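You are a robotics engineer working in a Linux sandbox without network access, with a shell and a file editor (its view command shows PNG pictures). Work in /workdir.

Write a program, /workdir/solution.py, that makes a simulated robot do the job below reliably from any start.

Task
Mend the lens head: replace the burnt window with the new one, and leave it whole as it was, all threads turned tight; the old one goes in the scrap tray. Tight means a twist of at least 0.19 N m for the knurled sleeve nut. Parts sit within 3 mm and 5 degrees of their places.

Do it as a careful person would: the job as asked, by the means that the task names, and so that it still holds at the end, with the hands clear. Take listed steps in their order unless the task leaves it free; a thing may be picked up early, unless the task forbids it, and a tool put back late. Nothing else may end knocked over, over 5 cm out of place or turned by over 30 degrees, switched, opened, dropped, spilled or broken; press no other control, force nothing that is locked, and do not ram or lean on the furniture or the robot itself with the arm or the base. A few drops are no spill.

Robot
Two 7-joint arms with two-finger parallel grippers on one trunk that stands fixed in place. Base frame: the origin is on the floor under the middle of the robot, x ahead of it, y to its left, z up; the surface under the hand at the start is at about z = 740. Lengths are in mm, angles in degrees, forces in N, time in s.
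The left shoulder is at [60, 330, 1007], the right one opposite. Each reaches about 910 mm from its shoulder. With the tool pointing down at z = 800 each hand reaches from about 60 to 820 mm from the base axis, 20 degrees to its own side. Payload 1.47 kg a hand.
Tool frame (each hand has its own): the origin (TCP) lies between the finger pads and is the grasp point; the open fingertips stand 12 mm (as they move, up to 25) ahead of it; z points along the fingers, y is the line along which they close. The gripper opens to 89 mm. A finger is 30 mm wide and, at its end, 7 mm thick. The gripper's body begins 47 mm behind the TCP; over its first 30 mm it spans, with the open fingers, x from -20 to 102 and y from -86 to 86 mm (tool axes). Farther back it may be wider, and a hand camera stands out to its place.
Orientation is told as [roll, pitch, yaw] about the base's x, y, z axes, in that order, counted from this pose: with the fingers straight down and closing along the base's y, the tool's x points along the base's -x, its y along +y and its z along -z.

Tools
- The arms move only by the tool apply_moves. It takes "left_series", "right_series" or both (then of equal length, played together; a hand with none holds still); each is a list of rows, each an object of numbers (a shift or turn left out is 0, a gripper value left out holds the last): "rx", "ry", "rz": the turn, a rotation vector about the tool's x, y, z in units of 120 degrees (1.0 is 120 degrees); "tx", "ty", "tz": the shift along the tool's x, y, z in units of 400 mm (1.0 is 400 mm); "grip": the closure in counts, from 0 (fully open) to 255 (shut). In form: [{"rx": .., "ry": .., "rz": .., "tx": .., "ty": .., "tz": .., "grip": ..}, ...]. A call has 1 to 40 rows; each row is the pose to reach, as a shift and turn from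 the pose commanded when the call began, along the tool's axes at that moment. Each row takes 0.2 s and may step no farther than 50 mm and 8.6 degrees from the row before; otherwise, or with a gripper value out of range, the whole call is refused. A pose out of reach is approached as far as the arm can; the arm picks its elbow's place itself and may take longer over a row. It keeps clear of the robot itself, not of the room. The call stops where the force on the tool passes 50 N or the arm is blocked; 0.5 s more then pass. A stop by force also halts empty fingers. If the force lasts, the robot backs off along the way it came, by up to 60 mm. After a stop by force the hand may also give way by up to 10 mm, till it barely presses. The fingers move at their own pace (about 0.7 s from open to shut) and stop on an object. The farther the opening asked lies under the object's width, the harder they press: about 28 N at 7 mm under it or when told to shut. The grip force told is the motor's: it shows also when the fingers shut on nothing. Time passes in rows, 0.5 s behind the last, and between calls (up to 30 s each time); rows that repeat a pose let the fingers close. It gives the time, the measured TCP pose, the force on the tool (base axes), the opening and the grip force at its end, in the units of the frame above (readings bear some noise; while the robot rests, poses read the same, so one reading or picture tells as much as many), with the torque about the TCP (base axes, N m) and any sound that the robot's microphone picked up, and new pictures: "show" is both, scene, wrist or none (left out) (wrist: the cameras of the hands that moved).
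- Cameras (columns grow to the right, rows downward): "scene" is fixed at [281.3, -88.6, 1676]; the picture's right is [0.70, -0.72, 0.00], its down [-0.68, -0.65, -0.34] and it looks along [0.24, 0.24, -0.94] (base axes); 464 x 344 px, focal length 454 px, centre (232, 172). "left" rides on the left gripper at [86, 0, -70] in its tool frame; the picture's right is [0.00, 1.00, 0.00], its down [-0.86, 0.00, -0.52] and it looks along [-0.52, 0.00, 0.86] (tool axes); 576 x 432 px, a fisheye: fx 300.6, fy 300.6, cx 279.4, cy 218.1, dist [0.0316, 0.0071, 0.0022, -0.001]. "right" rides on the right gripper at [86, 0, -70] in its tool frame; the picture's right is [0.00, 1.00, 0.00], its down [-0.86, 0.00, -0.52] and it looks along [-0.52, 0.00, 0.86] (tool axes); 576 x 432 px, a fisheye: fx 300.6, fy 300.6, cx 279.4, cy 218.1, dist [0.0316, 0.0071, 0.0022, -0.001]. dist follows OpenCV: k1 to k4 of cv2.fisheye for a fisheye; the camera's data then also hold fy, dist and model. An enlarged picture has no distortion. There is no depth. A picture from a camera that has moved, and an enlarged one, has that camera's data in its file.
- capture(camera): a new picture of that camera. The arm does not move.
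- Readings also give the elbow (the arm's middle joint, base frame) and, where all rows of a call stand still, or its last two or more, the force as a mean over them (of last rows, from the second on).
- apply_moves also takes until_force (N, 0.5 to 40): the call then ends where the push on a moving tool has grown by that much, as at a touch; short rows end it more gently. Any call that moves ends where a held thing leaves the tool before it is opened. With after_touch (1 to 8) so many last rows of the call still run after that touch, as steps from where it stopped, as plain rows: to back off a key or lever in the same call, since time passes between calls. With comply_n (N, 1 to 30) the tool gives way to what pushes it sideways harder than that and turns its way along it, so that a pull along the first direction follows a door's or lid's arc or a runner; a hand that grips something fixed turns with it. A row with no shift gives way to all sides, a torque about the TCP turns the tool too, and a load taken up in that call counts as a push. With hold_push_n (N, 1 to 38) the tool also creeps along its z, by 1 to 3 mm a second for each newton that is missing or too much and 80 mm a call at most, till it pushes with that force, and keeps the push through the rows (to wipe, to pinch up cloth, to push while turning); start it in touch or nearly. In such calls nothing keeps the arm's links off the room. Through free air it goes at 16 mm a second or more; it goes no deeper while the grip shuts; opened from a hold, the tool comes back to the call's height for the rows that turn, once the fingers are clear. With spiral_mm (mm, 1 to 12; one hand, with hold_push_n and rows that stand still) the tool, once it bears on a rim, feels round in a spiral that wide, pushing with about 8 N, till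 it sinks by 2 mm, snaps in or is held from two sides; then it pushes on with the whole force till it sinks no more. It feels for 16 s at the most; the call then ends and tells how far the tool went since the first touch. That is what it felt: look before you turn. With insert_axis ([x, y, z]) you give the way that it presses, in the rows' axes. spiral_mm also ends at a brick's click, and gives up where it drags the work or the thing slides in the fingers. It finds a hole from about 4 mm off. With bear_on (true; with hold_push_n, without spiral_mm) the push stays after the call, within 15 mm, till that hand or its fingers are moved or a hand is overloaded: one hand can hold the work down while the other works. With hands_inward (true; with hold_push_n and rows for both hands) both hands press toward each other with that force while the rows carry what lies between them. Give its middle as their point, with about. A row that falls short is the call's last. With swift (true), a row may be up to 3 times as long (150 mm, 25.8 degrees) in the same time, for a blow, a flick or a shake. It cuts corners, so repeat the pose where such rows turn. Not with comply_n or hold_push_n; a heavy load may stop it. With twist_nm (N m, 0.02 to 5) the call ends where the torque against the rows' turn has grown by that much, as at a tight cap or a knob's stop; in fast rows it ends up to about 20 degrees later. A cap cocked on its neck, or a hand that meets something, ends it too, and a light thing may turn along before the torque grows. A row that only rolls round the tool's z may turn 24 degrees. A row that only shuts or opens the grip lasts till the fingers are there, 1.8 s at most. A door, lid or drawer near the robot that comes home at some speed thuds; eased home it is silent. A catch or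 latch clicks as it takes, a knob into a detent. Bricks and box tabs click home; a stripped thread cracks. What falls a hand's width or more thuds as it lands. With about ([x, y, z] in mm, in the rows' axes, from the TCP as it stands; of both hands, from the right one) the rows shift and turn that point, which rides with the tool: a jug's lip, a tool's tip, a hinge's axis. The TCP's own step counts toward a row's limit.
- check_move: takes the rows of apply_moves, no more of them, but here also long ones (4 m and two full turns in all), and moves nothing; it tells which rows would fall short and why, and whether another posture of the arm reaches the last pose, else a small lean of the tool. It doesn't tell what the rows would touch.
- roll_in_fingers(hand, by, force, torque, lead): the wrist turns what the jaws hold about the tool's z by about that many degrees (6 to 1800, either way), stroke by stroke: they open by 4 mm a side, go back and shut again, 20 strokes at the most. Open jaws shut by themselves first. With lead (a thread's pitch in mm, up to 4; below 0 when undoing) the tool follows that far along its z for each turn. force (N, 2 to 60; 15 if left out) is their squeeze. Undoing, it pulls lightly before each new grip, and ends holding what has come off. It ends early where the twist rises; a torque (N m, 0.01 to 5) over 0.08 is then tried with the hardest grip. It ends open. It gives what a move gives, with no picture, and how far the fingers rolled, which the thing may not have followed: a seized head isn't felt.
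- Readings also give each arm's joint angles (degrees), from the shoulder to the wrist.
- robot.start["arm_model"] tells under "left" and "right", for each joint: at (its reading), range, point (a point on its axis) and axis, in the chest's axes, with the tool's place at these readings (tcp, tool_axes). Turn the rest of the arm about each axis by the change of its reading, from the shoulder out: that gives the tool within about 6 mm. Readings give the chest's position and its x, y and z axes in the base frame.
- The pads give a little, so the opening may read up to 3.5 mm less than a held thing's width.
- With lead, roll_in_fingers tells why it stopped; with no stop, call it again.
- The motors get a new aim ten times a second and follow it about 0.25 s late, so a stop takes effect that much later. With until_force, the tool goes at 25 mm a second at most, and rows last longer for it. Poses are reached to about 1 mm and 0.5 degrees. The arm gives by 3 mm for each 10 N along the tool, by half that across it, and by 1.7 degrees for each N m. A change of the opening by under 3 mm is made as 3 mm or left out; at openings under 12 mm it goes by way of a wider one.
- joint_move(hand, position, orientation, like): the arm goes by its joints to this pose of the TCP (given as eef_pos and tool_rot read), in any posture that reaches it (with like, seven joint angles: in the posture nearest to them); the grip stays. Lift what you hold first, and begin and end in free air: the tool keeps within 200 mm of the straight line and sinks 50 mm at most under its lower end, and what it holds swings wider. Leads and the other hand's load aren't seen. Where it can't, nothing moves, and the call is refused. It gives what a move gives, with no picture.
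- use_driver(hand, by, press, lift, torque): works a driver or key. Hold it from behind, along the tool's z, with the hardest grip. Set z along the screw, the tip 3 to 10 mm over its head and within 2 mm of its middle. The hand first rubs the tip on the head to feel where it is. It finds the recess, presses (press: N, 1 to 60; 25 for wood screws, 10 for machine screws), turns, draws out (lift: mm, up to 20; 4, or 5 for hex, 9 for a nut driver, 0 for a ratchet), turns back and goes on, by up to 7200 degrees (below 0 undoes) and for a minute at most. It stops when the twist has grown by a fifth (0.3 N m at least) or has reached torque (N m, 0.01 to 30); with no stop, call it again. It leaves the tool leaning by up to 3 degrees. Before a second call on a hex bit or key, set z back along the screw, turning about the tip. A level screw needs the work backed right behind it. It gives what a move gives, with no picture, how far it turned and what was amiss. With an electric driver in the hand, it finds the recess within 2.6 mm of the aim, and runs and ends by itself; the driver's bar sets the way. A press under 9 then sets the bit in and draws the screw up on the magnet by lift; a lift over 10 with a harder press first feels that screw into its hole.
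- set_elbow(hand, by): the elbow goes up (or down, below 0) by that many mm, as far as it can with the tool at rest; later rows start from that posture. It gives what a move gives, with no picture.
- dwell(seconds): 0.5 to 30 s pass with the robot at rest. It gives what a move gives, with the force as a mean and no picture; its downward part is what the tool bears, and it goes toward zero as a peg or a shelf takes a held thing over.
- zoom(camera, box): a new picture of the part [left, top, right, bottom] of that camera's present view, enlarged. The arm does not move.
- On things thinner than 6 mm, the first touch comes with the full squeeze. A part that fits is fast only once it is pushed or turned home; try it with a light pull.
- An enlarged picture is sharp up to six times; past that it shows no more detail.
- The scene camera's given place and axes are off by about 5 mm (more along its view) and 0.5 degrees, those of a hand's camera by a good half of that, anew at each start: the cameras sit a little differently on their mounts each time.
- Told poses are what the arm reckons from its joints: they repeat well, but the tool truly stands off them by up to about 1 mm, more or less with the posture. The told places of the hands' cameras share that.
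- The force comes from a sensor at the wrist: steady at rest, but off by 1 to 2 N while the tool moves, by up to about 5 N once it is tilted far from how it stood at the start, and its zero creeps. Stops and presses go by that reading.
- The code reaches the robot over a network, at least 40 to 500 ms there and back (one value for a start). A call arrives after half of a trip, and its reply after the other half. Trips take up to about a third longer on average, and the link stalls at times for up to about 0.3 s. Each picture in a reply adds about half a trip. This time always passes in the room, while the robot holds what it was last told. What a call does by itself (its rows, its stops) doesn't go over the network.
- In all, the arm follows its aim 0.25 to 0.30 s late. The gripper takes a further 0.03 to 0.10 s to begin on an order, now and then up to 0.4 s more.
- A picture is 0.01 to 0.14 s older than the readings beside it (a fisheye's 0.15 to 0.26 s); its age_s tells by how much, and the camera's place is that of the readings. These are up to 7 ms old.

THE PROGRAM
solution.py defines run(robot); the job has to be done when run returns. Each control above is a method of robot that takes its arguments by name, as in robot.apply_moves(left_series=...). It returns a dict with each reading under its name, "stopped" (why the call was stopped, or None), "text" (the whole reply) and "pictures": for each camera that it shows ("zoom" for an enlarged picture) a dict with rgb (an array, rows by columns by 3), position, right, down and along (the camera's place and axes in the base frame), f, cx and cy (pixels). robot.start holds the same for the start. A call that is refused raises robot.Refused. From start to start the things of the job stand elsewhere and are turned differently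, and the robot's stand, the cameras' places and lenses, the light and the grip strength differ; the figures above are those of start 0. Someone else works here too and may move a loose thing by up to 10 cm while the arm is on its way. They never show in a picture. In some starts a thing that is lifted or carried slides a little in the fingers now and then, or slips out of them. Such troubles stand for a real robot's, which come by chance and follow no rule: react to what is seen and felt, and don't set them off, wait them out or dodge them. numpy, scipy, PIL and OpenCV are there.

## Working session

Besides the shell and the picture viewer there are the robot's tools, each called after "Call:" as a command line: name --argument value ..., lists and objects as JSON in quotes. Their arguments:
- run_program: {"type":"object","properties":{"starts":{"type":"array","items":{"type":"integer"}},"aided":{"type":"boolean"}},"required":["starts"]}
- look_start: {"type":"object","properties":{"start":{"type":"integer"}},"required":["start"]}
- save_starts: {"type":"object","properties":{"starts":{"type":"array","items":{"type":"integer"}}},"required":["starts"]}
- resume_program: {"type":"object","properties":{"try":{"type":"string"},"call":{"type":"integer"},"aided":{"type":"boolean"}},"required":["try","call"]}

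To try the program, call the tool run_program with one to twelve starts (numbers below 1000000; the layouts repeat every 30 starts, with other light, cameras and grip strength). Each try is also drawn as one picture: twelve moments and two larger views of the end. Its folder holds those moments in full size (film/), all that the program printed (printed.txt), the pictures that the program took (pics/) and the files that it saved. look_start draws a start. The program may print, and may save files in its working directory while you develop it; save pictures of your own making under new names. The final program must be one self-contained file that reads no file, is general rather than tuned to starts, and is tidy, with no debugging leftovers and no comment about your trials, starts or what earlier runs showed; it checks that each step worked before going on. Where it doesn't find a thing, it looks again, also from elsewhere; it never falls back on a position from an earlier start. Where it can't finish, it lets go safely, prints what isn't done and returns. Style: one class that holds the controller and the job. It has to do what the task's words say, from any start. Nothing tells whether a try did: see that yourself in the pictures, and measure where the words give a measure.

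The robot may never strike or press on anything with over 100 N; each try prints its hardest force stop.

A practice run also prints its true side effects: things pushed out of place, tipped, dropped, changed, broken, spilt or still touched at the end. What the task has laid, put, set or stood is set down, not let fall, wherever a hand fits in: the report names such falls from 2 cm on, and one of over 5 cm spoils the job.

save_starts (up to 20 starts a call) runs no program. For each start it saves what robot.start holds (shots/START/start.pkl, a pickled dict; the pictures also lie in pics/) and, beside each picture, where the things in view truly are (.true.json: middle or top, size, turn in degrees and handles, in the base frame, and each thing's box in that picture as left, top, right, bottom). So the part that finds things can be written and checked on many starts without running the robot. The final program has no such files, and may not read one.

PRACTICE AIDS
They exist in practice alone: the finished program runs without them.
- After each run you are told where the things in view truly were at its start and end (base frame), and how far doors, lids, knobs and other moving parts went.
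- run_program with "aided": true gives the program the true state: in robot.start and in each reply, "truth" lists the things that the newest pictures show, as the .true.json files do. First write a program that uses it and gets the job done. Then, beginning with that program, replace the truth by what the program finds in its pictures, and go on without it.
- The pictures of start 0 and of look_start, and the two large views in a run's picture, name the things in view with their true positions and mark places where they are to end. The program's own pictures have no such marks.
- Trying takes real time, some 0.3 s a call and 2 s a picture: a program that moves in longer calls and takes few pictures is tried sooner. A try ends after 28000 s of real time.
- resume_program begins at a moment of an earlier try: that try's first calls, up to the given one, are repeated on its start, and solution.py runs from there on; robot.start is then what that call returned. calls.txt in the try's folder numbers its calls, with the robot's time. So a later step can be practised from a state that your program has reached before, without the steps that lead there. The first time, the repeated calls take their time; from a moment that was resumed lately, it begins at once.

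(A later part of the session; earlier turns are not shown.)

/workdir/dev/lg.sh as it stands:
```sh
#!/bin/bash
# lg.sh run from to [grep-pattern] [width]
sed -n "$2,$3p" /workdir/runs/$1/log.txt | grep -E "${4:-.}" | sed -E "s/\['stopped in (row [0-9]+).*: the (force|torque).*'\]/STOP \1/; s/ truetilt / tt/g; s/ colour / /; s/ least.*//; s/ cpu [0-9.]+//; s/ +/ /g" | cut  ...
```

Call:
run_program --starts '[2,3,12,15,45,36,38,39,41,42,46,47]' --aided true

```text
start 2: the program ran to its end; ended at 352 s after 226 calls; force stops 0; side effects: lh burnt was dropped, not set down; picture: runs/019_start2/film.png
truly, at the start (base frame, mm): new window middle [523.0, -318.0, 761.0], turned 60.0 degrees; copper nozzle middle [467.0, -70.0, 868.0], turned -90.0 degrees; knurled sleeve nut middle [467.0, -70.0, 840.0], turned -90.0 degrees; scrap tray top [477.0, 175.0, 756.0], turned -90.0 degrees; lens head middle [467.0, -70.0, 791.0], turned -90.0 degrees; scrap tray middle [477.0, 175.0, 766.0], turned -90.0 degrees; teal kit board middle [432.0, -70.0, 746.0], turned -90.0 degrees; lens head leaflet middle [715.0, -119.0, 873.0], turned -80.0 degrees
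truly, at the end (base frame, mm): copper nozzle middle [467.0, -69.0, 868.0], turned -90.0 degrees; knurled sleeve nut middle [467.0, -70.0, 840.0], turned -69.0 degrees; burnt window middle [458.0, 194.0, 765.0], turned -91.0 degrees; scrap tray top [477.0, 175.0, 756.0], turned -90.0 degrees; scrap tray middle [477.0, 175.0, 766.0], turned -90.0 degrees; lens head middle [467.0, -70.0, 791.0], turned -90.0 degrees
Taking stock again: dropped on purpose
The lens head is mended.

start 3: the program ran to its end; ended at 379 s after 263 calls; force stops 0; side effects: none; picture: runs/019_start3/film.png
truly, at the start (base frame, mm): new window middle [382.0, -245.0, 761.0], turned 125.0 degrees; copper nozzle middle [417.0, 30.0, 868.0], turned -90.0 degrees; knurled sleeve nut middle [417.0, 30.0, 840.0], turned -90.0 degrees; scrap tray top [427.0, 275.0, 756.0], turned -90.0 degrees; lens head middle [417.0, 30.0, 791.0], turned -90.0 degrees; teal kit board middle [382.0, 30.0, 746.0], turned -90.0 degrees; scrap tray middle [427.0, 275.0, 766.0], turned -90.0 degrees; lens head leaflet middle [713.0, 37.0, 873.0], turned -73.0 degrees; blue t-shirt middle [593.0, -471.0, 786.0], its own corners (two of the hem, then the upper outer ends) [[636.0, -373.0, 742.0], [618.0, -405.0, 741.0], [554.0, -374.0, 771.0], [568.0, -375.0, 744.0]], the middle of its top edge [572.0, -529.0, 819.0], 12% lying open
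truly, at the end (base frame, mm): copper nozzle middle [417.0, 30.0, 868.0], turned -120.0 degrees; knurled sleeve nut middle [417.0, 30.0, 840.0], turned -88.0 degrees; burnt window middle [428.0, 276.0, 765.0], turned -88.0 degrees; scrap tray top [427.0, 275.0, 756.0], turned -90.0 degrees; scrap tray middle [427.0, 275.0, 766.0], turned -90.0 degrees; blue t-shirt middle [593.0, -471.0, 786.0], its own corners (two of the hem, then the upper outer ends) [[636.0, -373.0, 742.0], [618.0, -405.0, 741.0], [554.0, -374.0, 771.0], [568.0, -375.0, 744.0]], the middle of its top edge [572.0, -529.0, 819.0], 12% lying open
Taking stock again: dropped on purpose
The lens head is mended.

start 12: the program ran to its end; ended at 386 s after 272 calls; force stops 0; side effects: none; picture: runs/019_start12/film.png
truly, at the start (base frame, mm): new window middle [506.0, -263.0, 761.0], turned -161.0 degrees; copper nozzle middle [567.0, -20.0, 868.0], turned -90.0 degrees; knurled sleeve nut middle [567.0, -20.0, 840.0], turned -90.0 degrees; scrap tray top [577.0, 225.0, 756.0], turned -90.0 degrees; scrap tray middle [577.0, 225.0, 766.0], turned -90.0 degrees; lens head middle [567.0, -20.0, 791.0], turned -90.0 degrees; teal kit board middle [532.0, -20.0, 746.0], turned -90.0 degrees
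truly, at the end (base frame, mm): new window middle [567.0, -19.0, 834.0], turned -160.0 degrees; air ring middle [485.0, -142.0, 761.0], turned -100.0 degrees; copper nozzle middle [489.0, -136.0, 785.0], turned -90.0 degrees; knurled sleeve nut middle [451.0, -51.0, 777.0], turned -105.0 degrees; burnt window middle [569.0, 232.0, 765.0], turned -64.0 degrees; scrap tray top [577.0, 225.0, 756.0], turned -90.0 degrees; scrap tray middle [577.0, 225.0, 766.0], turned -90.0 degrees
Taking stock again: dropped on purpose
Taking stock again: the left hand was stopped: stopped in row 5 (left hand): the held thing left the tool; the
Taking stock again: the right hand was stopped: stopped in row 5 (right hand): the held thing left the tool; t
Taking stock again: the air ring is not where it was
Taking stock again: the air ring is not where it was
Taking stock again: the air ring is not where it was
Taking stock again: the air ring is not where it was
Not done: the head is not whole; the sleeve nut is not tightened on the new window

start 15: the program ran to its end; ended at 511 s after 278 calls; force stops 0; side effects: none; picture: runs/019_start15/film.png
truly, at the start (base frame, mm): new window middle [491.0, -226.0, 761.0], turned 12.0 degrees; copper nozzle middle [517.0, -20.0, 868.0], turned -90.0 degrees; knurled sleeve nut middle [517.0, -20.0, 840.0], turned -90.0 degrees; scrap tray top [527.0, 225.0, 756.0], turned -90.0 degrees; scrap tray middle [527.0, 225.0, 766.0], turned -90.0 degrees; lens head middle [517.0, -20.0, 791.0], turned -90.0 degrees; teal kit board middle [482.0, -20.0, 746.0], turned -90.0 degrees
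truly, at the end (base frame, mm): new window middle [518.0, -20.0, 834.0], turned 82.0 degrees; air ring middle [518.0, -19.0, 847.0], turned -90.0 degrees; copper nozzle middle [518.0, -19.0, 868.0], turned -90.0 degrees; knurled sleeve nut middle [518.0, -20.0, 840.0], turned -52.0 degrees; burnt window middle [509.0, -152.0, 765.0], turned -104.0 degrees; scrap tray top [534.0, -159.0, 756.0], turned -110.0 degrees; scrap tray middle [534.0, -159.0, 766.0], turned -110.0 degrees
Taking stock again: dropped on purpose
Taking stock again: the scrap tray is not where it was
The lens head is mended.

start 45: the program ran to its end; ended at 341 s after 220 calls; force stops 0; side effects: none; picture: runs/019_start45/film.png
truly, at the start (base frame, mm): new window middle [491.0, -226.0, 761.0], turned 12.0 degrees; copper nozzle middle [517.0, -20.0, 868.0], turned -90.0 degrees; knurled sleeve nut middle [517.0, -20.0, 840.0], turned -90.0 degrees; scrap tray top [527.0, 225.0, 756.0], turned -90.0 degrees; lens head middle [517.0, -20.0, 791.0], turned -90.0 degrees; teal kit board middle [482.0, -20.0, 746.0], turned -90.0 degrees; scrap tray middle [527.0, 225.0, 766.0], turned -90.0 degrees
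truly, at the end (base frame, mm): new window middle [517.0, -20.0, 834.0], turned 4.0 degrees; air ring middle [408.0, -123.0, 761.0], turned -90.0 degrees; copper nozzle middle [408.0, -123.0, 782.0], turned -90.0 degrees; knurled sleeve nut middle [409.0, -24.0, 777.0], turned -45.0 degrees; burnt window middle [528.0, 224.0, 765.0], turned -90.0 degrees; scrap tray top [527.0, 225.0, 756.0], turned -90.0 degrees; teal kit board middle [482.0, -20.0, 746.0], turned -90.0 degrees; lens head middle [517.0, -20.0, 791.0], turned -90.0 degrees; scrap tray middle [527.0, 225.0, 766.0], turned -90.0 degrees; lens head leaflet middle [787.0, 30.0, 873.0], turned -95.0 degrees
Taking stock again: the new window is not where it was
Taking stock again: the right hand was stopped: stopped in row 5 (right hand): the held thing left the tool; t
CRASH .plate))[..., :2] < np.divide(PLATE[:2], 2) + margin, axis=-1)
                                                 ~~~~^^^^^^^^^^^^^^^^
  File "solution.py", line 69, in turn
    return Rotation.from_rotvec(np.asarray(axis, float) * degrees, degrees=True).as_matrix()
                                ~~~~~~~~~~~~~~~~~~~~~~~~^~~~~~~~~
TypeError: unsupported operand type(s) for *: 'float' and 'NoneType'

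start 36: the program ran to its end; ended at 327 s after 225 calls; force stops 0; side effects: none; picture: runs/019_start36/film.png
truly, at the start (base frame, mm): new window middle [641.0, -246.0, 761.0], turned 45.0 degrees; copper nozzle middle [567.0, -20.0, 868.0], turned -90.0 degrees; knurled sleeve nut middle [567.0, -20.0, 840.0], turned -90.0 degrees; scrap tray top [577.0, 225.0, 756.0], turned -90.0 degrees; lens head middle [567.0, -20.0, 791.0], turned -90.0 degrees; teal kit board middle [532.0, -20.0, 746.0], turned -90.0 degrees; scrap tray middle [577.0, 225.0, 766.0], turned -90.0 degrees
truly, at the end (base frame, mm): copper nozzle middle [567.0, -20.0, 868.0], turned -90.0 degrees; knurled sleeve nut middle [567.0, -20.0, 840.0], turned -36.0 degrees; burnt window middle [578.0, 224.0, 765.0], turned -89.0 degrees; scrap tray top [577.0, 225.0, 756.0], turned -90.0 degrees; scrap tray middle [577.0, 225.0, 766.0], turned -90.0 degrees
The lens head is mended.

start 38: the program ran to its end; ended at 398 s after 238 calls; force stops 0; side effects: none; picture: runs/019_start38/film.png
truly, at the start (base frame, mm): new window middle [468.0, -295.0, 761.0], turned 48.0 degrees; copper nozzle middle [517.0, -70.0, 868.0], turned -90.0 degrees; knurled sleeve nut middle [517.0, -70.0, 840.0], turned -90.0 degrees; scrap tray top [527.0, 175.0, 756.0], turned -90.0 degrees; scrap tray middle [527.0, 175.0, 766.0], turned -90.0 degrees; lens head middle [517.0, -70.0, 791.0], turned -90.0 degrees; teal kit board middle [482.0, -70.0, 746.0], turned -90.0 degrees
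truly, at the end (base frame, mm): copper nozzle middle [517.0, -70.0, 868.0], turned -108.0 degrees; knurled sleeve nut middle [517.0, -70.0, 840.0], turned -37.0 degrees; burnt window middle [528.0, 173.0, 765.0], turned -88.0 degrees; scrap tray top [527.0, 175.0, 756.0], turned -90.0 degrees; scrap tray middle [527.0, 175.0, 766.0], turned -90.0 degrees
The lens head is mended.

start 39: the program ran to its end; ended at 325 s after 230 calls; force stops 0; side effects: none; picture: runs/019_start39/film.png
truly, at the start (base frame, mm): new window middle [508.0, -240.0, 761.0], turned -125.0 degrees; copper nozzle middle [567.0, -20.0, 868.0], turned -90.0 degrees; knurled sleeve nut middle [567.0, -20.0, 840.0], turned -90.0 degrees; scrap tray top [577.0, 225.0, 756.0], turned -90.0 degrees; scrap tray middle [577.0, 225.0, 766.0], turned -90.0 degrees; lens head middle [567.0, -20.0, 791.0], turned -90.0 degrees; teal kit board middle [532.0, -20.0, 746.0], turned -90.0 degrees
truly, at the end (base frame, mm): copper nozzle middle [567.0, -20.0, 868.0], turned -90.0 degrees; knurled sleeve nut middle [567.0, -20.0, 840.0], turned -45.0 degrees; burnt window middle [579.0, 222.0, 765.0], turned -91.0 degrees; scrap tray top [577.0, 225.0, 756.0], turned -90.0 degrees; scrap tray middle [577.0, 225.0, 766.0], turned -90.0 degrees
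The lens head is mended.

start 41: the program ran to its end; ended at 390 s after 226 calls; force stops 0; side effects: none; picture: runs/019_start41/film.png
truly, at the start (base frame, mm): new window middle [487.0, -205.0, 761.0], turned 18.0 degrees; copper nozzle middle [517.0, -70.0, 868.0], turned -90.0 degrees; knurled sleeve nut middle [517.0, -70.0, 840.0], turned -90.0 degrees; scrap tray top [527.0, 175.0, 756.0], turned -90.0 degrees; lens head middle [517.0, -70.0, 791.0], turned -90.0 degrees; teal kit board middle [482.0, -70.0, 746.0], turned -90.0 degrees; scrap tray middle [527.0, 175.0, 766.0], turned -90.0 degrees; lens head leaflet middle [754.0, -50.0, 873.0], turned -80.0 degrees
truly, at the end (base frame, mm): copper nozzle middle [518.0, -69.0, 868.0], turned -109.0 degrees; knurled sleeve nut middle [518.0, -69.0, 840.0], turned -36.0 degrees; burnt window middle [528.0, 173.0, 765.0], turned -91.0 degrees; scrap tray top [527.0, 175.0, 756.0], turned -90.0 degrees; scrap tray middle [527.0, 175.0, 766.0], turned -90.0 degrees
The lens head is mended.

start 42: the program ran to its end; ended at 334 s after 224 calls; force stops 0; side effects: none; picture: runs/019_start42/film.png
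truly, at the start (base frame, mm): new window middle [506.0, -263.0, 761.0], turned -161.0 degrees; copper nozzle middle [567.0, -20.0, 868.0], turned -90.0 degrees; knurled sleeve nut middle [567.0, -20.0, 840.0], turned -90.0 degrees; scrap tray top [577.0, 225.0, 756.0], turned -90.0 degrees; lens head middle [567.0, -20.0, 791.0], turned -90.0 degrees; teal kit board middle [532.0, -20.0, 746.0], turned -90.0 degrees; scrap tray middle [577.0, 225.0, 766.0], turned -90.0 degrees
truly, at the end (base frame, mm): copper nozzle middle [568.0, -20.0, 868.0], turned -90.0 degrees; knurled sleeve nut middle [567.0, -20.0, 840.0], turned -37.0 degrees; burnt window middle [578.0, 224.0, 765.0], turned -84.0 degrees; scrap tray top [577.0, 225.0, 756.0], turned -90.0 degrees; scrap tray middle [577.0, 225.0, 766.0], turned -90.0 degrees
The lens head is mended.

start 46: the program ran to its end; ended at 442 s after 231 calls; force stops 0; side effects: none; picture: runs/019_start46/film.png
truly, at the start (base frame, mm): new window middle [522.0, -188.0, 761.0], turned -96.0 degrees; copper nozzle middle [517.0, -70.0, 868.0], turned -90.0 degrees; knurled sleeve nut middle [517.0, -70.0, 840.0], turned -90.0 degrees; scrap tray top [527.0, 175.0, 756.0], turned -90.0 degrees; scrap tray middle [527.0, 175.0, 766.0], turned -90.0 degrees; lens head middle [517.0, -70.0, 791.0], turned -90.0 degrees; teal kit board middle [482.0, -70.0, 746.0], turned -90.0 degrees
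truly, at the end (base frame, mm): copper nozzle middle [518.0, -70.0, 868.0], turned -109.0 degrees; knurled sleeve nut middle [518.0, -70.0, 840.0], turned -46.0 degrees; burnt window middle [528.0, 173.0, 765.0], turned -90.0 degrees; scrap tray top [527.0, 175.0, 756.0], turned -90.0 degrees; scrap tray middle [527.0, 175.0, 766.0], turned -90.0 degrees
The lens head is mended.

start 47: the program ran to its end; ended at 477 s after 281 calls; force stops 0; side effects: none; picture: runs/019_start47/film.png
truly, at the start (base frame, mm): new window middle [449.0, -155.0, 761.0], turned 99.0 degrees; copper nozzle middle [467.0, 80.0, 868.0], turned -90.0 degrees; knurled sleeve nut middle [467.0, 80.0, 840.0], turned -90.0 degrees; scrap tray top [477.0, 325.0, 756.0], turned -90.0 degrees; lens head middle [467.0, 80.0, 791.0], turned -90.0 degrees; teal kit board middle [432.0, 80.0, 746.0], turned -90.0 degrees; lens head leaflet middle [709.0, 66.0, 873.0], turned -96.0 degrees; scrap tray middle [477.0, 325.0, 766.0], turned -90.0 degrees; blue t-shirt middle [643.0, -421.0, 786.0], its own corners (two of the hem, then the upper outer ends) [[686.0, -323.0, 742.0], [667.0, -355.0, 741.0], [603.0, -324.0, 771.0], [617.0, -325.0, 744.0]], the middle of its top edge [622.0, -480.0, 819.0], 12% lying open
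truly, at the end (base frame, mm): copper nozzle middle [468.0, 80.0, 868.0], turned -90.0 degrees; knurled sleeve nut middle [467.0, 80.0, 840.0], turned -28.0 degrees; burnt window middle [478.0, 323.0, 765.0], turned -90.0 degrees; scrap tray top [477.0, 325.0, 756.0], turned -90.0 degrees; scrap tray middle [477.0, 325.0, 766.0], turned -90.0 degrees; blue t-shirt middle [643.0, -421.0, 786.0], its own corners (two of the hem, then the upper outer ends) [[686.0, -323.0, 742.0], [667.0, -355.0, 741.0], [603.0, -324.0, 771.0], [617.0, -325.0, 744.0]], the middle of its top edge [622.0, -480.0, 819.0], 12% lying open; lens head middle [467.0, 80.0, 791.0], turned -91.0 degrees; teal kit board middle [432.0, 80.0, 746.0], turned -90.0 degrees
Taking stock again: the new window is not where it was
The lens head is mended.
```

```bash
cd /workdir; grep -nE "^(> |PRINT)|DROP|tray \[" runs/019_start15/log.txt | cut -c1-260 | head -60
```

```text
1:> empty_hand ()
2:> retire (left)
5:> take_stock ()
44:> unscrew ()
106:> put_by (<ring+nozzle [518.4 -20.1 837.8] tilt 0.0 hd 0 m 0.00>)
154:> scrap ()
195:  DROP
197:PRINT Taking stock again: dropped on purpose
198:> empty_hand ()
201:> take_stock ()
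247:> scrap ()
270:      #136 253.7 l 1 g255 [501.5, 222.3, 783.4] [-0.1, 0.0, 85.0] F [0.1, -0.4, 0.2] Tz -0.03 gap 43.5 J7 -81.7 el 1276  burnt [503 221 766] t0; tray [529 220 766] t0
272:      #137 255.4 l 4  [501.7, 221.5, 791.0] [-0.1, 0.0, 85.0] F [0.0, -0.3, -1.6] Tz -0.01 gap 43.5 J7 -81.6 el 1278  burnt [503 221 773] t0; tray [530 220 773] t0
275:  #138 257.3 l 5  [501.4, 222.2, 878.0] [0.0, 0.0, 85.0] F [0.1, -0.2, -1.7] Tz -0.01 gap 43.5 J7 -81.3 el 1296  burnt [503 221 860] t0; tray [529 221 860] t0
276:  #139 258.8 l 3  [527.2, 225.8, 877.9] [0.0, 0.0, 85.0] F [-0.3, -0.5, -1.2] Tz -0.01 gap 43.5 J7 -82.6 el 1290  burnt [528 224 860] t0; tray [555 224 860] t0
277:  #140 260.1 l 2  [526.5, 225.0, 858.1] [-0.1, 0.0, 85.0] F [0.2, -0.3, -0.9] Tz -0.01 gap 43.5 J7 -82.5 el 1286  burnt [528 224 840] t0; tray [554 223 840] t0
280:PRINT Taking stock again: the scrap tray is not where it was
281:> empty_hand ()
285:    #144 264.7 l 2  [526.4, 224.8, 877.9] [0.0, 0.0, 85.0] F [0.1, -0.2, -1.2] Tz -0.01 gap 43.5 J7 -82.4 el 1290  burnt [528 223 860] t0; tray [554 223 860] t0
286:    #145 269.4 l 19  [507.5, -149.4, 876.6] [0.2, -0.2, 70.2] F [-0.1, -0.2, -1.2] Tz -0.01 gap 43.5 J7 -58.5 el 1187  burnt [ 508 -151  859] t0; tray [ 534 -158  859] t1
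287:    #146 271.1 l 4  [507.5, -150.1, 829.4] [0.0, -0.1, 70.2] F [0.0, -0.3, -1.3] Tz -0.01 gap 43.5 J7 -58.7 el 1175  burnt [ 508 -152  811] t0; tray [ 534 -159  811] t0
288:    #147 273.4 l 7  [507.6, -149.8, 801.7] [0.0, -0.1, 70.1] F [0.1, -0.4, -1.2] Tz 0.0 gap 43.5 J7 -58.5 el 1167  burnt [ 508 -152  784] t0; tray [ 534 -159  784] t0
289:    #148 276.7 l 25  [507.7, -149.9, 783.6] [-0.1, 0.0, 70.1] F [-0.2, -0.1, 0.0] Tz 0.0 gap 43.5 J7 -58.3 el 1160 ['stopped in row 12 (left hand): the force on the tool changed by as much as was asked; the '] burnt [ 508 -152  766] t0; tray [ 534 -159  76
293:> take_stock ()
346:> fit_on (new)
398:> fit_on (ring)
446:> fit_on (nut)
493:> screw_tight ()
545:> finish ()
```

View /workdir/runs/019_start15/film.png

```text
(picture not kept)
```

```bash
cd /workdir; grep -nE "^(> |PRINT)|DROP" runs/019_start12/log.txt | cut -c1-160 | tail -24; n=$(grep -n "right hand was stopped" runs/019_start12/log.txt | head -1 | cut -d: -f1); dev/lg.sh 019_start12 $((n-6)) $((n+100)) '' 210
```

```text
247:> scrap ()
278:PRINT Taking stock again: the left hand was stopped: stopped in row 5 (left hand): the held thing left the tool; the commanded pose is now the measured one
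279:> empty_hand ()
283:> take_stock ()
325:> fit_on (new)
376:> fit_on (ring)
406:PRINT Taking stock again: the right hand was stopped: stopped in row 5 (right hand): the held thing left the tool; the commanded pose is now the measured on
407:> empty_hand ()
411:> take_stock ()
448:> fit_on (ring)
466:PRINT Taking stock again: the air ring is not where it was
467:> empty_hand ()
470:> take_stock ()
497:> fit_on (ring)
515:PRINT Taking stock again: the air ring is not where it was
516:> empty_hand ()
519:> take_stock ()
549:> fit_on (ring)
567:PRINT Taking stock again: the air ring is not where it was
568:> empty_hand ()
571:> take_stock ()
598:> fit_on (ring)
616:PRINT Taking stock again: the air ring is not where it was
617:> finish ()
 > draw_off (right, <ring+nozzle [ 488.2 -140. 752.4] tilt 0.4 hd -82 m 0.90 err [ 1.2 -1. 0.4] tt0>)
 #188 269.3 r 4 [489.5, -139.4, 787.2] [-0.1, 0.1, -45.2] F [0.3, 0.1, -1.5] Tz 0.0 gap 39.6 J7 -69.1 el 1170 ring [ 488 -138 769] t0; nozzle [ 488 -138 790] t0
 < draw_off = True
 < pick = grasp(yaw -45 pitch 0->0 end False depth 12 open 57 cost 4)
 > lower_onto_head (right)
 #189 270.8 r 6 [488.9, -140.1, 877.0] [0.2, 0.0, -45.3] F [0.3, 0.0, -0.2] Tz 0.0 gap 0.0 J7 -73.5 el 1200 ['stopped in row 5 (right hand): the held thing left the tool; the commanded pose is now the'] ring [ 
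PRINT Taking stock again: the right hand was stopped: stopped in row 5 (right hand): the held thing left the tool; the commanded pose is now the measured one
> empty_hand ()
 #191 273.3 r 1 g212 [488.7, -139.9, 876.9] [0.2, 0.1, -45.2] F [0.2, 0.0, 0.0] Tz -0.01 gap 14.9 J7 -73.5 el 1200 
 #192 274.9 r 5 [488.4, -139.9, 952.7] [0.2, 0.1, -45.2] F [0.3, -0.1, 0.0] Tz 0.0 gap 14.9 J7 -76.9 el 1219 
 #193 276.1 r 1 g54 [488.5, -140.0, 952.6] [0.2, 0.1, -45.2] F [0.4, 0.0, -0.1] Tz 0.0 gap 70.0 J7 -76.9 el 1219 
> take_stock ()
 > inspect (right)
 #194 277.6 r 5 [569.6, -19.2, 947.5] [-0.1, -0.1, -75.2] F [0.3, 0.1, -0.1] Tz 0.0 gap 70.0 J7 -48.3 el 1194 
 recognise view46 <body [568.9 -18.1 753.3] tilt 0.0 hd -124 m 0.96 err [1.9 1.9 1.3] tt0> True
 recognise view46 <nozzle [568.5 -16.7 845.1] tilt 0.0 hd -61 m 0.34 err [ 79.5 119.3 78.1] tt11> False
 recognise view46 <nozzle [567.7 -16.4 832.6] tilt 1.1 hd -125 m 0.62 err [ 78.5 119.3 65.6] tt11> False
 > identify (view46, nozzle, [569. -18.5 873.8], 852.2, ())
 recognise view46 <nozzle [567.8 -15.4 833.8] tilt 0.2 hd 140 m 0.60 err [ 78.8 120.7 66.8] tt11> False
 recognise view46 <nozzle [565. -11.5 854.4] tilt 126.4 hd -62 m 0.64 err [ 82.9 111.8 58.7] tt11> False
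 recognise view46 <ring [568.4 -18.3 831.3] tilt 0.0 hd 179 m 0.61 err [ 83.4 123.7 79.3] tt0> False
 recognise view46 <ring [568.4 -18. 826.8] tilt 0.7 hd -110 m 0.87 err [ 83.4 123.9 74.8] tt0> False
 > identify (view46, ring, [569. -18.5 851. ], 840.2, ())
 recognise view46 <ring [568.4 -18. 826.7] tilt 0.6 hd -112 m 0.87 err [ 83.4 123.9 74.7] tt0> False
 recognise view46 <ring [567.7 -15.2 832.9] tilt 104.5 hd -73 m 0.55 err [ 85.3 118.4 80.9] tt0> False
 recognise view46 <new [568.4 -18.1 825.8] tilt 0.2 hd -134 m 0.89 err [1.4 0.9 0.8] tt0> True
 recognise view46 <new [568.5 -18.1 825.8] tilt 0.3 hd -139 m 0.89 err [1.4 0.9 0.8] tt0> True
 < uppermost (view46) = <new [568.4 -18.1 825.8] tilt 0.2 hd -134 m 0.89 err [1.4 0.9 0.8] tt0>
 stack ('body', 'neck', 'new') askew None head [569. -18.5 752.2] loose (<nut [452. -48.8 752.7] tilt 0.3 hd -62 m 0.82 err [1.1 2. 0.7] tt0>, <burnt [572.1 233.3 756.8] tilt 0.4 hd -51 m 0.93 err [3.1 1.2 0.8]
 > survey ((nut, nozzle, ring))
 #196 282.8 r 4 [568.8, -19.2, 947.2] [0.1, -0.1, -22.3] F [0.5, 0.1, 0.0] Tz 0.0 gap 70.0 J7 -97.6 el 1174 
 #197 283.9 r 3 [558.8, -18.3, 1022.4] [0.1, -0.1, -22.5] F [-0.2, 0.3, -0.2] Tz -0.01 gap 70.0 J7 -99.4 el 1193 
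 < map_tray (view47) = True
 tray namespace(floor=array([577.5, 225. , 756.3]), yaw=np.float64(90.0)) [577.0, 225.0, 766.0]
 > spot (right, view47, nut, <nut [452. -48.8 752.7] tilt 0.3 hd -62 m 0.82 err [1.1 2. 0.7] tt0>)
 < likely_places (view47, nut) = ([435. -51. 752.3], [468. -63. 752.3], [441. -87. 752.3], [462. -27. 752.3], [ 486. -126. 752.3] ..)
 > identify (view48, nut, [451.5 -50.1 772.3], 752.3, (<body+neck+new [569. -18.5 752.2] tilt 0.0 hd 0 m 0.00>, <burnt [572.1 233.3 756.8] tilt 0.4 hd -51 m 0.93 err [3.1 1.2 0.8] tt0>))
 recognise view48 <nut [451.7 -48.7 752.4] tilt 0.3 hd -60 m 0.82 err [0.8 2.2 0.4] tt0> True
 < identify = <nut [451.7 -48.7 752.4] tilt 0.3 hd -60 m 0.82 err [0.8 2.2 0.4] tt0>
 > spot (right, view47, nozzle, None)
 < likely_places (view47, nozzle) = ([ 489. -141. 752.3], [ 477. -174. 752.3], [ 477. -108. 752.3], [ 513. -168. 752.3], [ 513. -114. 752.3])
 > identify (view49, nozzle, [ 488.7 -131.9 772.3], 752.3, (<body+neck+new [569. -18.5 752.2] tilt 0.0 hd 0 m 0.00>, <burnt [572.1 233.3 756.8] tilt 0.4 hd -51 m 0.93 err [3.1 1.2 0.8] tt0>, <nut [451.7 -48.7 7
 recognise view49 <nozzle [ 488.6 -138.5 770.6] tilt 179.9 hd -144 m 0.66 err [ -0.4 -2.5 -32.4] tt11> True
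 recognise view49 <nozzle [ 488.2 -140.2 763.1] tilt 139.6 hd -81 m 0.73 err [ 0.9 -15.8 -35.6] tt11> True
 recognise view49 <nozzle [ 487.6 -137.5 766. ] tilt 11.2 hd 62 m 0.90 err [ 0.3 1.6 -1.3] tt11> True
 < identify = <nozzle [ 487.6 -137.5 766. ] tilt 11.2 hd 62 m 0.90 err [ 0.3 1.6 -1.3] tt11>
 recognise view49 <ring+nozzle [ 486.5 -139.6 754.2] tilt 11.2 hd 62 m 0.88 err [2.3 4. 2.2] tt0> True
stack ('body', 'neck', 'new') askew None head [569. -18.5 752.2] loose (<burnt [572.1 233.3 756.8] tilt 0.4 hd -51 m 0.93 err [3.1 1.2 0.8] tt0>, <nut [451.7 -48.7 752.4] tilt 0.3 hd -60 m 0.82 err [0.8 2.2 0.4
> fit_on (ring)
 > make_room (<ring+nozzle [ 486.5 -139.6 754.2] tilt 11.2 hd 62 m 0.88 err [2.3 4. 2.2] tt0>)
 < reaches (right, [ 487.1 -138.5 777.3], R(yaw -114 pitch 0.0)) = True
 < plan_grasp (right, <ring+nozzle [ 486.5 -139.6 754.2] tilt 11.2 hd 62 m 0.88 err [2.3 4. 2.2] tt0>) = grasp(yaw -114 pitch 0->0 end False depth 12 open 57 cost 13)
 < reaches (right, [ 487.1 -138.5 777.3], R(yaw -114 pitch 0.0)) = True
 < plan_grasp (right, <ring+nozzle [ 486.5 -139.6 754.2] tilt 11.2 hd 62 m 0.88 err [2.3 4. 2.2] tt0>) = grasp(yaw -114 pitch 0->0 end False depth 12 open 57 cost 13)
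 < make_room = right
 > pick (right, <ring+nozzle [ 486.5 -139.6 754.2] tilt 11.2 hd 62 m 0.88 err [2.3 4. 2.2] tt0>)
 > line_up (right, <ring+nozzle [ 486.5 -139.6 754.2] tilt 11.2 hd 62 m 0.88 err [2.3 4. 2.2] tt0>)
 < reaches (right, [ 487.1 -138.5 777.3], R(yaw -114 pitch 0.0)) = True
 < plan_grasp (right, <ring+nozzle [ 486.5 -139.6 754.2] tilt 11.2 hd 62 m 0.88 err [2.3 4. 2.2] tt0>) = grasp(yaw -114 pitch 0->0 end False depth 12 open 57 cost 13)
 #204 294.1 r 5 [559.1, -18.6, 1022.1] [-0.1, -0.2, -114.5] F [0.0, 0.1, -0.1] Tz 0.01 gap 70.0 J7 -13.4 el 1222 
 #205 295.9 r 6 [488.2, -139.6, 891.2] [0.3, 0.1, -114.4] F [0.4, 0.2, -0.1] Tz 0.0 gap 70.0 J7 -16.5 el 1261 
 #206 297.1 r 3 [486.1, -137.5, 839.3] [-0.3, 0.2, -114.3] F [0.0, 0.2, 0.5] Tz 0.0 gap 70.0 J7 -13.2 el 1246 
 #207 298.0 r 1 g91 [486.1, -137.4, 839.3] [-0.3, 0.2, -114.3] F [0.0, -0.2, 0.1] Tz 0.0 gap 57.1 J7 -13.2 el 1246 
 > behold (right, <ring+nozzle [ 486.5 -139.6 754.2] tilt 11.2 hd 62 m 0.88 err [2.3 4. 2.2] tt0>, ())
 recognise view50 <ring+nozzle [ 486.9 -140.4 754.8] tilt 11.0 hd 64 m 0.91 err [2.6 3.2 2.8] tt0> False
 recognise view51 <ring+nozzle [ 486.9 -140.4 754.9] tilt 11.0 hd 64 m 0.90 err [2.6 3.2 2.9] tt0> False
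PRINT Taking stock again: the air ring is not where it was
> empty_hand ()
 #211 302.8 r 7 [486.1, -137.2, 952.4] [-0.3, 0.2, -114.3] F [0.2, 0.1, -0.1] Tz 0.0 gap 57.1 J7 -19.4 el 1269 
 #212 303.8 r 1 g54 [486.1, -137.3, 952.3] [-0.3, 0.2, -114.3] F [0.1, 0.1, 0.0] Tz 0.0 gap 70.0 J7 -19.4 el 1269 
> take_stock ()
 > inspect (right)
 #213 305.3 r 5 [487.1, -136.9, 952.5] [-0.1, 0.1, -29.8] F [0.1, 0.0, -0.2] Tz 0.0 gap 70.0 J7 -91.2 el 1214 
 #214 307.0 r 5 [568.9, -18.8, 947.1] [-0.2, 0.1, -29.9] F [0.3, -0.1, 0.0] Tz 0.0 gap 70.0 J7 -91.2 el 1180 
 recognise view52 <body [569.5 -19.8 752.1] tilt 0.0 hd -129 m 0.97 err [2.5 0.2 0.1] tt0> True
 recognise view52 <new [569.2 -19.6 824.8] tilt 0.1 hd -77 m 0.83 err [ 2.2 -0.6 -0.2] tt0> True
 recognise view52 <new [569.2 -19.5 824.9] tilt 0.4 hd -73 m 0.83 err [ 2.2 -0.6 -0.1] tt0> True
 < uppermost (view52) = <new [569.2 -19.6 824.8] tilt 0.1 hd -77 m 0.83 err [ 2.2 -0.6 -0.2] tt0>
 stack ('body', 'neck', 'new') askew None head [569.5 -19.8 752.2] loose (<burnt [572.1 233.3 756.8] tilt 0.4 hd -51 m 0.93 err [3.1 1.2 0.8] tt0>, <nut [451.7 -48.7 752.4] tilt 0.3 hd -60 m 0.82 err [0.8 2.2 0
 > survey ((nut, nozzle, ring))
 #216 309.5 r 5 [558.3, -19.8, 1022.1] [0.3, 0.1, -0.1] F [0.1, 0.2, 0.2] Tz -0.01 gap 70.0 J7 -121.2 el 1191 
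 < map_tray (view53) = True
 tray namespace(floor=array([579. , 225. , 756.3]), yaw=np.float64(90.0)) [577.0, 225.0, 766.0]
 > spot (right, view53, nut, <nut [451.7 -48.7 752.4] tilt 0.3 hd -60 m 0.82 err [0.8 2.2 0.4] tt0>)
 < likely_places (view53, nut) = ([456. -60. 752.3], [ 486. -123. 752.3], [429. -36. 752.3], [468. -27. 752.3], [537. 183. 752.3] ..)
 > identify (view54, nut, [451.3 -49.3 772.3], 752.3, (<body+neck+new [569.5 -19.8 752.2] tilt 0.0 hd 0 m 0.00>, <burnt [572.1 233.3 756.8] tilt 0.4 hd -51 m 0.93 err [3.1 1.2 0.8] tt0>))
 recognise view54 <nut [451.9 -48.8 753. ] tilt 0.3 hd -59 m 0.83 err [1. 2.1 1. ] tt0> True
 < identify = <nut [451.9 -48.8 753. ] tilt 0.3 hd -59 m 0.83 err [1. 2.1 1. ] tt0>
 > spot (right, view53, nozzle, <ring+nozzle [ 486.5 -139.6 754.2] tilt 11.2 hd 62 m 0.88 err [2.3 4. 2.2] tt0>)
 < likely_places (view53, nozzle) = ([ 489. -144. 752.3], [ 477. -111. 752.3], [ 456. -156. 752.3], [ 501. -177. 752.3], [ 513. -117. 752.3])
 > identify (view55, nozzle, [ 488.9 -137.5 772.3], 752.3, (<body+neck+new [569.5 -19.8 752.2] tilt 0.0 hd 0 m 0.00>, <burnt [572.1 233.3 756.8] tilt 0.4 hd -51 m 0.93 err [3.1 1.2 0.8] tt0>, <nut [451.9 -48.8 
 recognise view55 <nozzle [ 489. -138.3 769.8] tilt 179.9 hd 8 m 0.72 err [ 0. -2.3 -33.2] tt11> True
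 recognise view55 <nozzle [ 489.1 -142.2 757.8] tilt 150.9 hd -88 m 0.75 err [ 0.4 -14.9 -42.9] tt11> True
 recognise view55 <nozzle [ 487.8 -137.4 766.7] tilt 11.3 hd 61 m 0.99 err [ 0.4 1.7 -0.6] tt11> True
 < identify = <nozzle [ 487.8 -137.4 766.7] tilt 11.3 hd 61 m 0.99 err [ 0.4 1.7 -0.6] tt11>
 recognise view55 <ring+nozzle [ 486.6 -139.5 754.9] tilt 11.3 hd 62 m 0.96 err [2.5 4.1 2.9] tt0> True
stack ('body', 'neck', 'new') askew None head [569.5 -19.8 752.2] loose (<burnt [572.1 233.3 756.8] tilt 0.4 hd -51 m 0.93 err [3.1 1.2 0.8] tt0>, <nut [451.9 -48.8 753. ] tilt 0.3 hd -59 m 0.83 err [1. 2.1 1. 
> fit_on (ring)
 > make_room (<ring+nozzle [ 486.6 -139.5 754.9] tilt 11.3 hd 62 m 0.96 err [2.5 4.1 2.9] tt0>)
 < reaches (right, [ 487.2 -138.4 778. ], R(yaw -114 pitch 0.0)) = True
 < plan_grasp (right, <ring+nozzle [ 486.6 -139.5 754.9] tilt 11.3 hd 62 m 0.96 err [2.5 4.1 2.9] tt0>) = grasp(yaw -114 pitch 0->0 end False depth 12 open 57 cost 15)
 < reaches (right, [ 487.2 -138.4 778. ], R(yaw -114 pitch 0.0)) = True
 < plan_grasp (right, <ring+nozzle [ 486.6 -139.5 754.9] tilt 11.3 hd 62 m 0.96 err [2.5 4.1 2.9] tt0>) = grasp(yaw -114 pitch 0->0 end False depth 12 open 57 cost 15)
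 < make_room = right
 > pick (right, <ring+nozzle [ 486.6 -139.5 754.9] tilt 11.3 hd 62 m 0.96 err [2.5 4.1 2.9] tt0>)
 > line_up (right, <ring+nozzle [ 486.6 -139.5 754.9] tilt 11.3 hd 62 m 0.96 err [2.5 4.1 2.9] tt0>)
 < reaches (right, [ 487.2 -138.4 778. ], R(yaw -114 pitch 0.0)) = True
```

```bash
cd /workdir; n=$(grep -n "right hand was stopped" runs/019_start45/log.txt | head -1 | cut -d: -f1); dev/lg.sh 019_start45 $((n-8)) $((n+60)) '' 210
```

```text
 #172 285.6 r 7 [504.1, -152.7, 778.6] [0.0, 0.2, -30.0] F [-0.2, -0.1, 0.0] Tz 0.0 gap 57.3 J7 -154.3 el 1241 
 #173 287.3 r 1 g255 [504.0, -152.8, 778.7] [0.0, 0.2, -30.0] F [-0.1, -0.2, 0.2] Tz 0.0 gap 39.6 J7 -154.3 el 1241 
 > draw_off (right, <new [ 503.6 -153.1 751.6] tilt 0.1 hd 74 m 0.77 err [-0.4 -1.1 -0.4] tt0>)
 #174 288.7 r 4 [503.9, -152.7, 787.1] [0.0, 0.2, -30.0] F [0.0, -0.1, -0.3] Tz 0.0 gap 39.6 J7 -153.3 el 1246 new [ 504 -152 770] t0
 < draw_off = True
 < pick = grasp(yaw -30 pitch 0->0 end False depth 12 open 57 cost 6)
 > lower_onto_head (right)
 #175 290.1 r 6 [503.6, -153.0, 863.0] [0.3, 0.0, -30.1] F [-0.4, -0.2, 0.1] Tz 0.0 gap 0.0 J7 -145.4 el 1275 ['stopped in row 5 (right hand): the held thing left the tool; the commanded pose is now the'] new [
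PRINT Taking stock again: the right hand was stopped: stopped in row 5 (right hand): the held thing left the tool; the commanded pose is now the measured one
> empty_hand ()
 #177 292.6 r 1 g212 [503.6, -153.0, 863.0] [0.2, 0.0, -30.1] F [-0.1, -0.1, 0.1] Tz -0.01 gap 14.7 J7 -145.5 el 1275 
 #178 294.4 r 6 [503.9, -153.3, 950.2] [0.2, 0.0, -30.0] F [-0.1, 0.1, 0.0] Tz 0.0 gap 14.7 J7 -135.4 el 1295 
 #179 295.6 r 1 g54 [503.9, -153.2, 950.2] [0.2, 0.0, -30.0] F [-0.3, 0.2, 0.2] Tz 0.0 gap 69.9 J7 -135.4 el 1295 
> take_stock ()
 > inspect (right)
 #180 297.4 r 5 [516.6, -20.1, 945.5] [0.3, -0.1, -44.9] F [0.0, -0.3, 0.1] Tz 0.0 gap 69.9 J7 -118.9 el 1251 
 recognise view54 <body [517.3 -20.9 750.9] tilt 0.0 hd 66 m 0.95 err [ 0.3 -0.9 -1.1] tt0> True
 recognise view54 <new [517. -20.4 811.8] tilt 0.0 hd -78 m 0.89 err [ 21. 134.6 59.8] tt0> False
 recognise view54 <new [516.5 -20.1 812.5] tilt 1.0 hd -21 m 0.90 err [ 20.6 134.9 60.5] tt0> False
 > identify (view54, new, [517.4 -21. 836.6], 825.2, ())
 recognise view54 <new [517. -20.3 811.7] tilt 0.3 hd -78 m 0.89 err [ 21. 134.6 59.7] tt0> False
 recognise view54 <new [493.6 -3.9 860.3] tilt 97.4 hd -9 m 0.38 err [ 6.9 149.7 108.3] tt0> True
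 recognise view54 <new [516.7 -20.2 812.2] tilt 0.7 hd -33 m 0.90 err [ 20.8 134.8 60.2] tt0> False
 recognise view54 <neck [517.3 -20.7 808.3] tilt 0.1 hd 179 m 0.90> True
 recognise view54 <neck [517.4 -20.8 808.2] tilt 0.4 hd 175 m 0.90> True
 < uppermost (view54) = <neck [517.3 -20.7 808.3] tilt 0.1 hd 179 m 0.90>
 stack ('body', 'neck') askew None head [517.4 -21. 750.2] loose (<burnt [528.1 224.3 754.3] tilt 0.3 hd -52 m 0.90 err [ 0.2 0.3 -1.7] tt0>, <nut [409.3 -24.7 753. ] tilt 0.6 hd 128 m 0.89 err [ 0.1 -0.5 1. ] 
 > survey ((nut, nozzle, ring, new))
 #182 305.4 r 6 [508.3, -21.8, 1020.7] [-0.1, 0.1, -7.6] F [0.0, 0.1, -0.2] Tz -0.01 gap 69.9 J7 -150.0 el 1270 
 < map_tray (view55) = True
 tray namespace(floor=array([525. , 222. , 754.2]), yaw=np.float64(90.0)) [527.0, 225.0, 766.0]
 > spot (right, view55, nut, <nut [409.3 -24.7 753. ] tilt 0.6 hd 128 m 0.89 err [ 0.1 -0.5 1. ] tt0>)
 < likely_places (view55, nut) = ([414. -30. 750.2], [381. -18. 750.2], [483. 180. 750.2], [ 405. -111. 750.2], [408. 6. 750.2] ..)
 > identify (view56, nut, [408.8 -24.8 770.2], 750.2, (<body+neck [517.4 -21. 750.2] tilt 0.0 hd 0 m 0.00>, <burnt [528.1 224.3 754.3] tilt 0.3 hd -52 m 0.90 err [ 0.2 0.3 -1.7] tt0>))
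 recognise view56 <nut [408.5 -24.6 751.8] tilt 0.1 hd -145 m 0.96 err [-0.5 -0.6 -0.2] tt0> True
 < identify = <nut [408.5 -24.6 751.8] tilt 0.1 hd -145 m 0.96 err [-0.5 -0.6 -0.2] tt0>
 > spot (right, view55, nozzle, <ring+nozzle [ 408.1 -123.9 751.5] tilt 0.2 hd 126 m 0.88 err [ 0. -0.8 -0.5] tt0>)
 < likely_places (view55, nozzle) = ([ 405. -132. 750.2], [393. -99. 750.2], [ 429. -105. 750.2])
 > identify (view57, nozzle, [ 407.8 -125.6 770.2], 750.2, (<body+neck [517.4 -21. 750.2] tilt 0.0 hd 0 m 0.00>, <burnt [528.1 224.3 754.3] tilt 0.3 hd -52 m 0.90 err [ 0.2 0.3 -1.7] tt0>, <nut [408.5 -24.6 751
 recognise view57 <nozzle [ 407.5 -123.9 762.7] tilt 0.2 hd 99 m 0.89 err [-0.5 -0.8 -1.3] tt0> True
 < identify = <nozzle [ 407.5 -123.9 762.7] tilt 0.2 hd 99 m 0.89 err [-0.5 -0.8 -1.3] tt0>
 recognise view57 <ring+nozzle [ 407.5 -123.9 750.8] tilt 0.2 hd 80 m 0.88 err [-0.5 -0.9 -1.2] tt0> True
 > spot (right, view55, new, None)
 < likely_places (view55, new) = ([ 504. -162. 750.2], [498. 27. 750.2], [480. -75. 750.2], [561. 33. 750.2], [561. -81. 750.2] ..)
 > identify (view58, new, [ 499.1 -153.3 770.2], 750.2, (<body+neck [517.4 -21. 750.2] tilt 0.0 hd 0 m 0.00>, <burnt [528.1 224.3 754.3] tilt 0.3 hd -52 m 0.90 err [ 0.2 0.3 -1.7] tt0>, <nut [408.5 -24.6 751.8]
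 recognise view58 <new [ 495.9 -156.5 750.3] tilt 0.1 hd 91 m 0.94 err [-0.1 -1.5 -1.7] tt0> True
 < identify = <new [ 495.9 -156.5 750.3] tilt 0.1 hd 91 m 0.94 err [-0.1 -1.5 -1.7] tt0>
stack ('body', 'neck') askew None head [517.4 -21. 750.2] loose (<burnt [528.1 224.3 754.3] tilt 0.3 hd -52 m 0.90 err [ 0.2 0.3 -1.7] tt0>, <nut [408.5 -24.6 751.8] tilt 0.1 hd -145 m 0.96 err [-0.5 -0.6 -0.2]
> fit_on (new)
 > make_room (<new [ 495.9 -156.5 750.3] tilt 0.1 hd 91 m 0.94 err [-0.1 -1.5 -1.7] tt0>)
 < reaches (right, [ 495.9 -156.5 777.5], R(yaw -35 pitch 0.0)) = True
 < plan_grasp (right, <new [ 495.9 -156.5 750.3] tilt 0.1 hd 91 m 0.94 err [-0.1 -1.5 -1.7] tt0>) = grasp(yaw -35 pitch 0->0 end False depth 12 open 57 cost 5)
 < reaches (right, [ 495.9 -156.5 777.5], R(yaw -35 pitch 0.0)) = True
 < plan_grasp (right, <new [ 495.9 -156.5 750.3] tilt 0.1 hd 91 m 0.94 err [-0.1 -1.5 -1.7] tt0>) = grasp(yaw -35 pitch 0->0 end False depth 12 open 57 cost 5)
 < make_room = right
 > pick (right, <new [ 495.9 -156.5 750.3] tilt 0.1 hd 91 m 0.94 err [-0.1 -1.5 -1.7] tt0>)
 > line_up (right, <new [ 495.9 -156.5 750.3] tilt 0.1 hd 91 m 0.94 err [-0.1 -1.5 -1.7] tt0>)
 < reaches (right, [ 495.9 -156.5 777.5], R(yaw -35 pitch 0.0)) = True
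 < plan_grasp (right, <new [ 495.9 -156.5 750.3] tilt 0.1 hd 91 m 0.94 err [-0.1 -1.5 -1.7] tt0>) = grasp(yaw -35 pitch 0->0 end False depth 12 open 57 cost 5)
 #190 311.2 r 6 [495.2, -156.8, 876.4] [0.1, 0.1, -35.0] F [0.2, -0.2, 0.0] Tz 0.0 gap 69.9 J7 -137.0 el 1284 
 #191 312.4 r 3 [496.2, -156.2, 805.4] [0.0, 0.1, -34.9] F [-0.1, -0.1, -0.1] Tz 0.01 gap 69.9 J7 -145.8 el 1259 
 #192 313.4 r 1 g91 [496.2, -156.2, 805.4] [0.1, 0.1, -34.9] F [-0.3, -0.2, 0.1] Tz 0.0 gap 57.3 J7 -145.8 el 1258 
 > behold (right, <new [ 495.9 -156.5 750.3] tilt 0.1 hd 91 m 0.94 err [-0.1 -1.5 -1.7] tt0>, ())
 recognise view59 <new [ 495.8 -155.6 751.3] tilt 0.1 hd 34 m 0.75 err [-0.2 -0.6 -0.7] tt0> True
 < behold = <new [ 495.8 -155.6 751.3] tilt 0.1 hd 34 m 0.75 err [-0.2 -0.6 -0.7] tt0>
 > behold (right, <new [ 495.8 -155.6 751.3] tilt 0.1 hd 34 m 0.75 err [-0.2 -0.6 -0.7] tt0>, ())
 recognise view60 <new [ 495.8 -155.6 751.3] tilt 0.1 hd 32 m 0.74 err [-0.2 -0.6 -0.7] tt0> True
 < behold = <new [ 495.8 -155.6 751.3] tilt 0.1 hd 32 m 0.74 err [-0.2 -0.6 -0.7] tt0>
 < line_up = (grasp(yaw -35 pitch 0->0 end False depth 12 open 57 cost 5), <new [ 495.8 -155.6 751.3] tilt 0.1 hd 32 m 0.74 err [-0.2 -0.6 -0.7] tt0>)
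```

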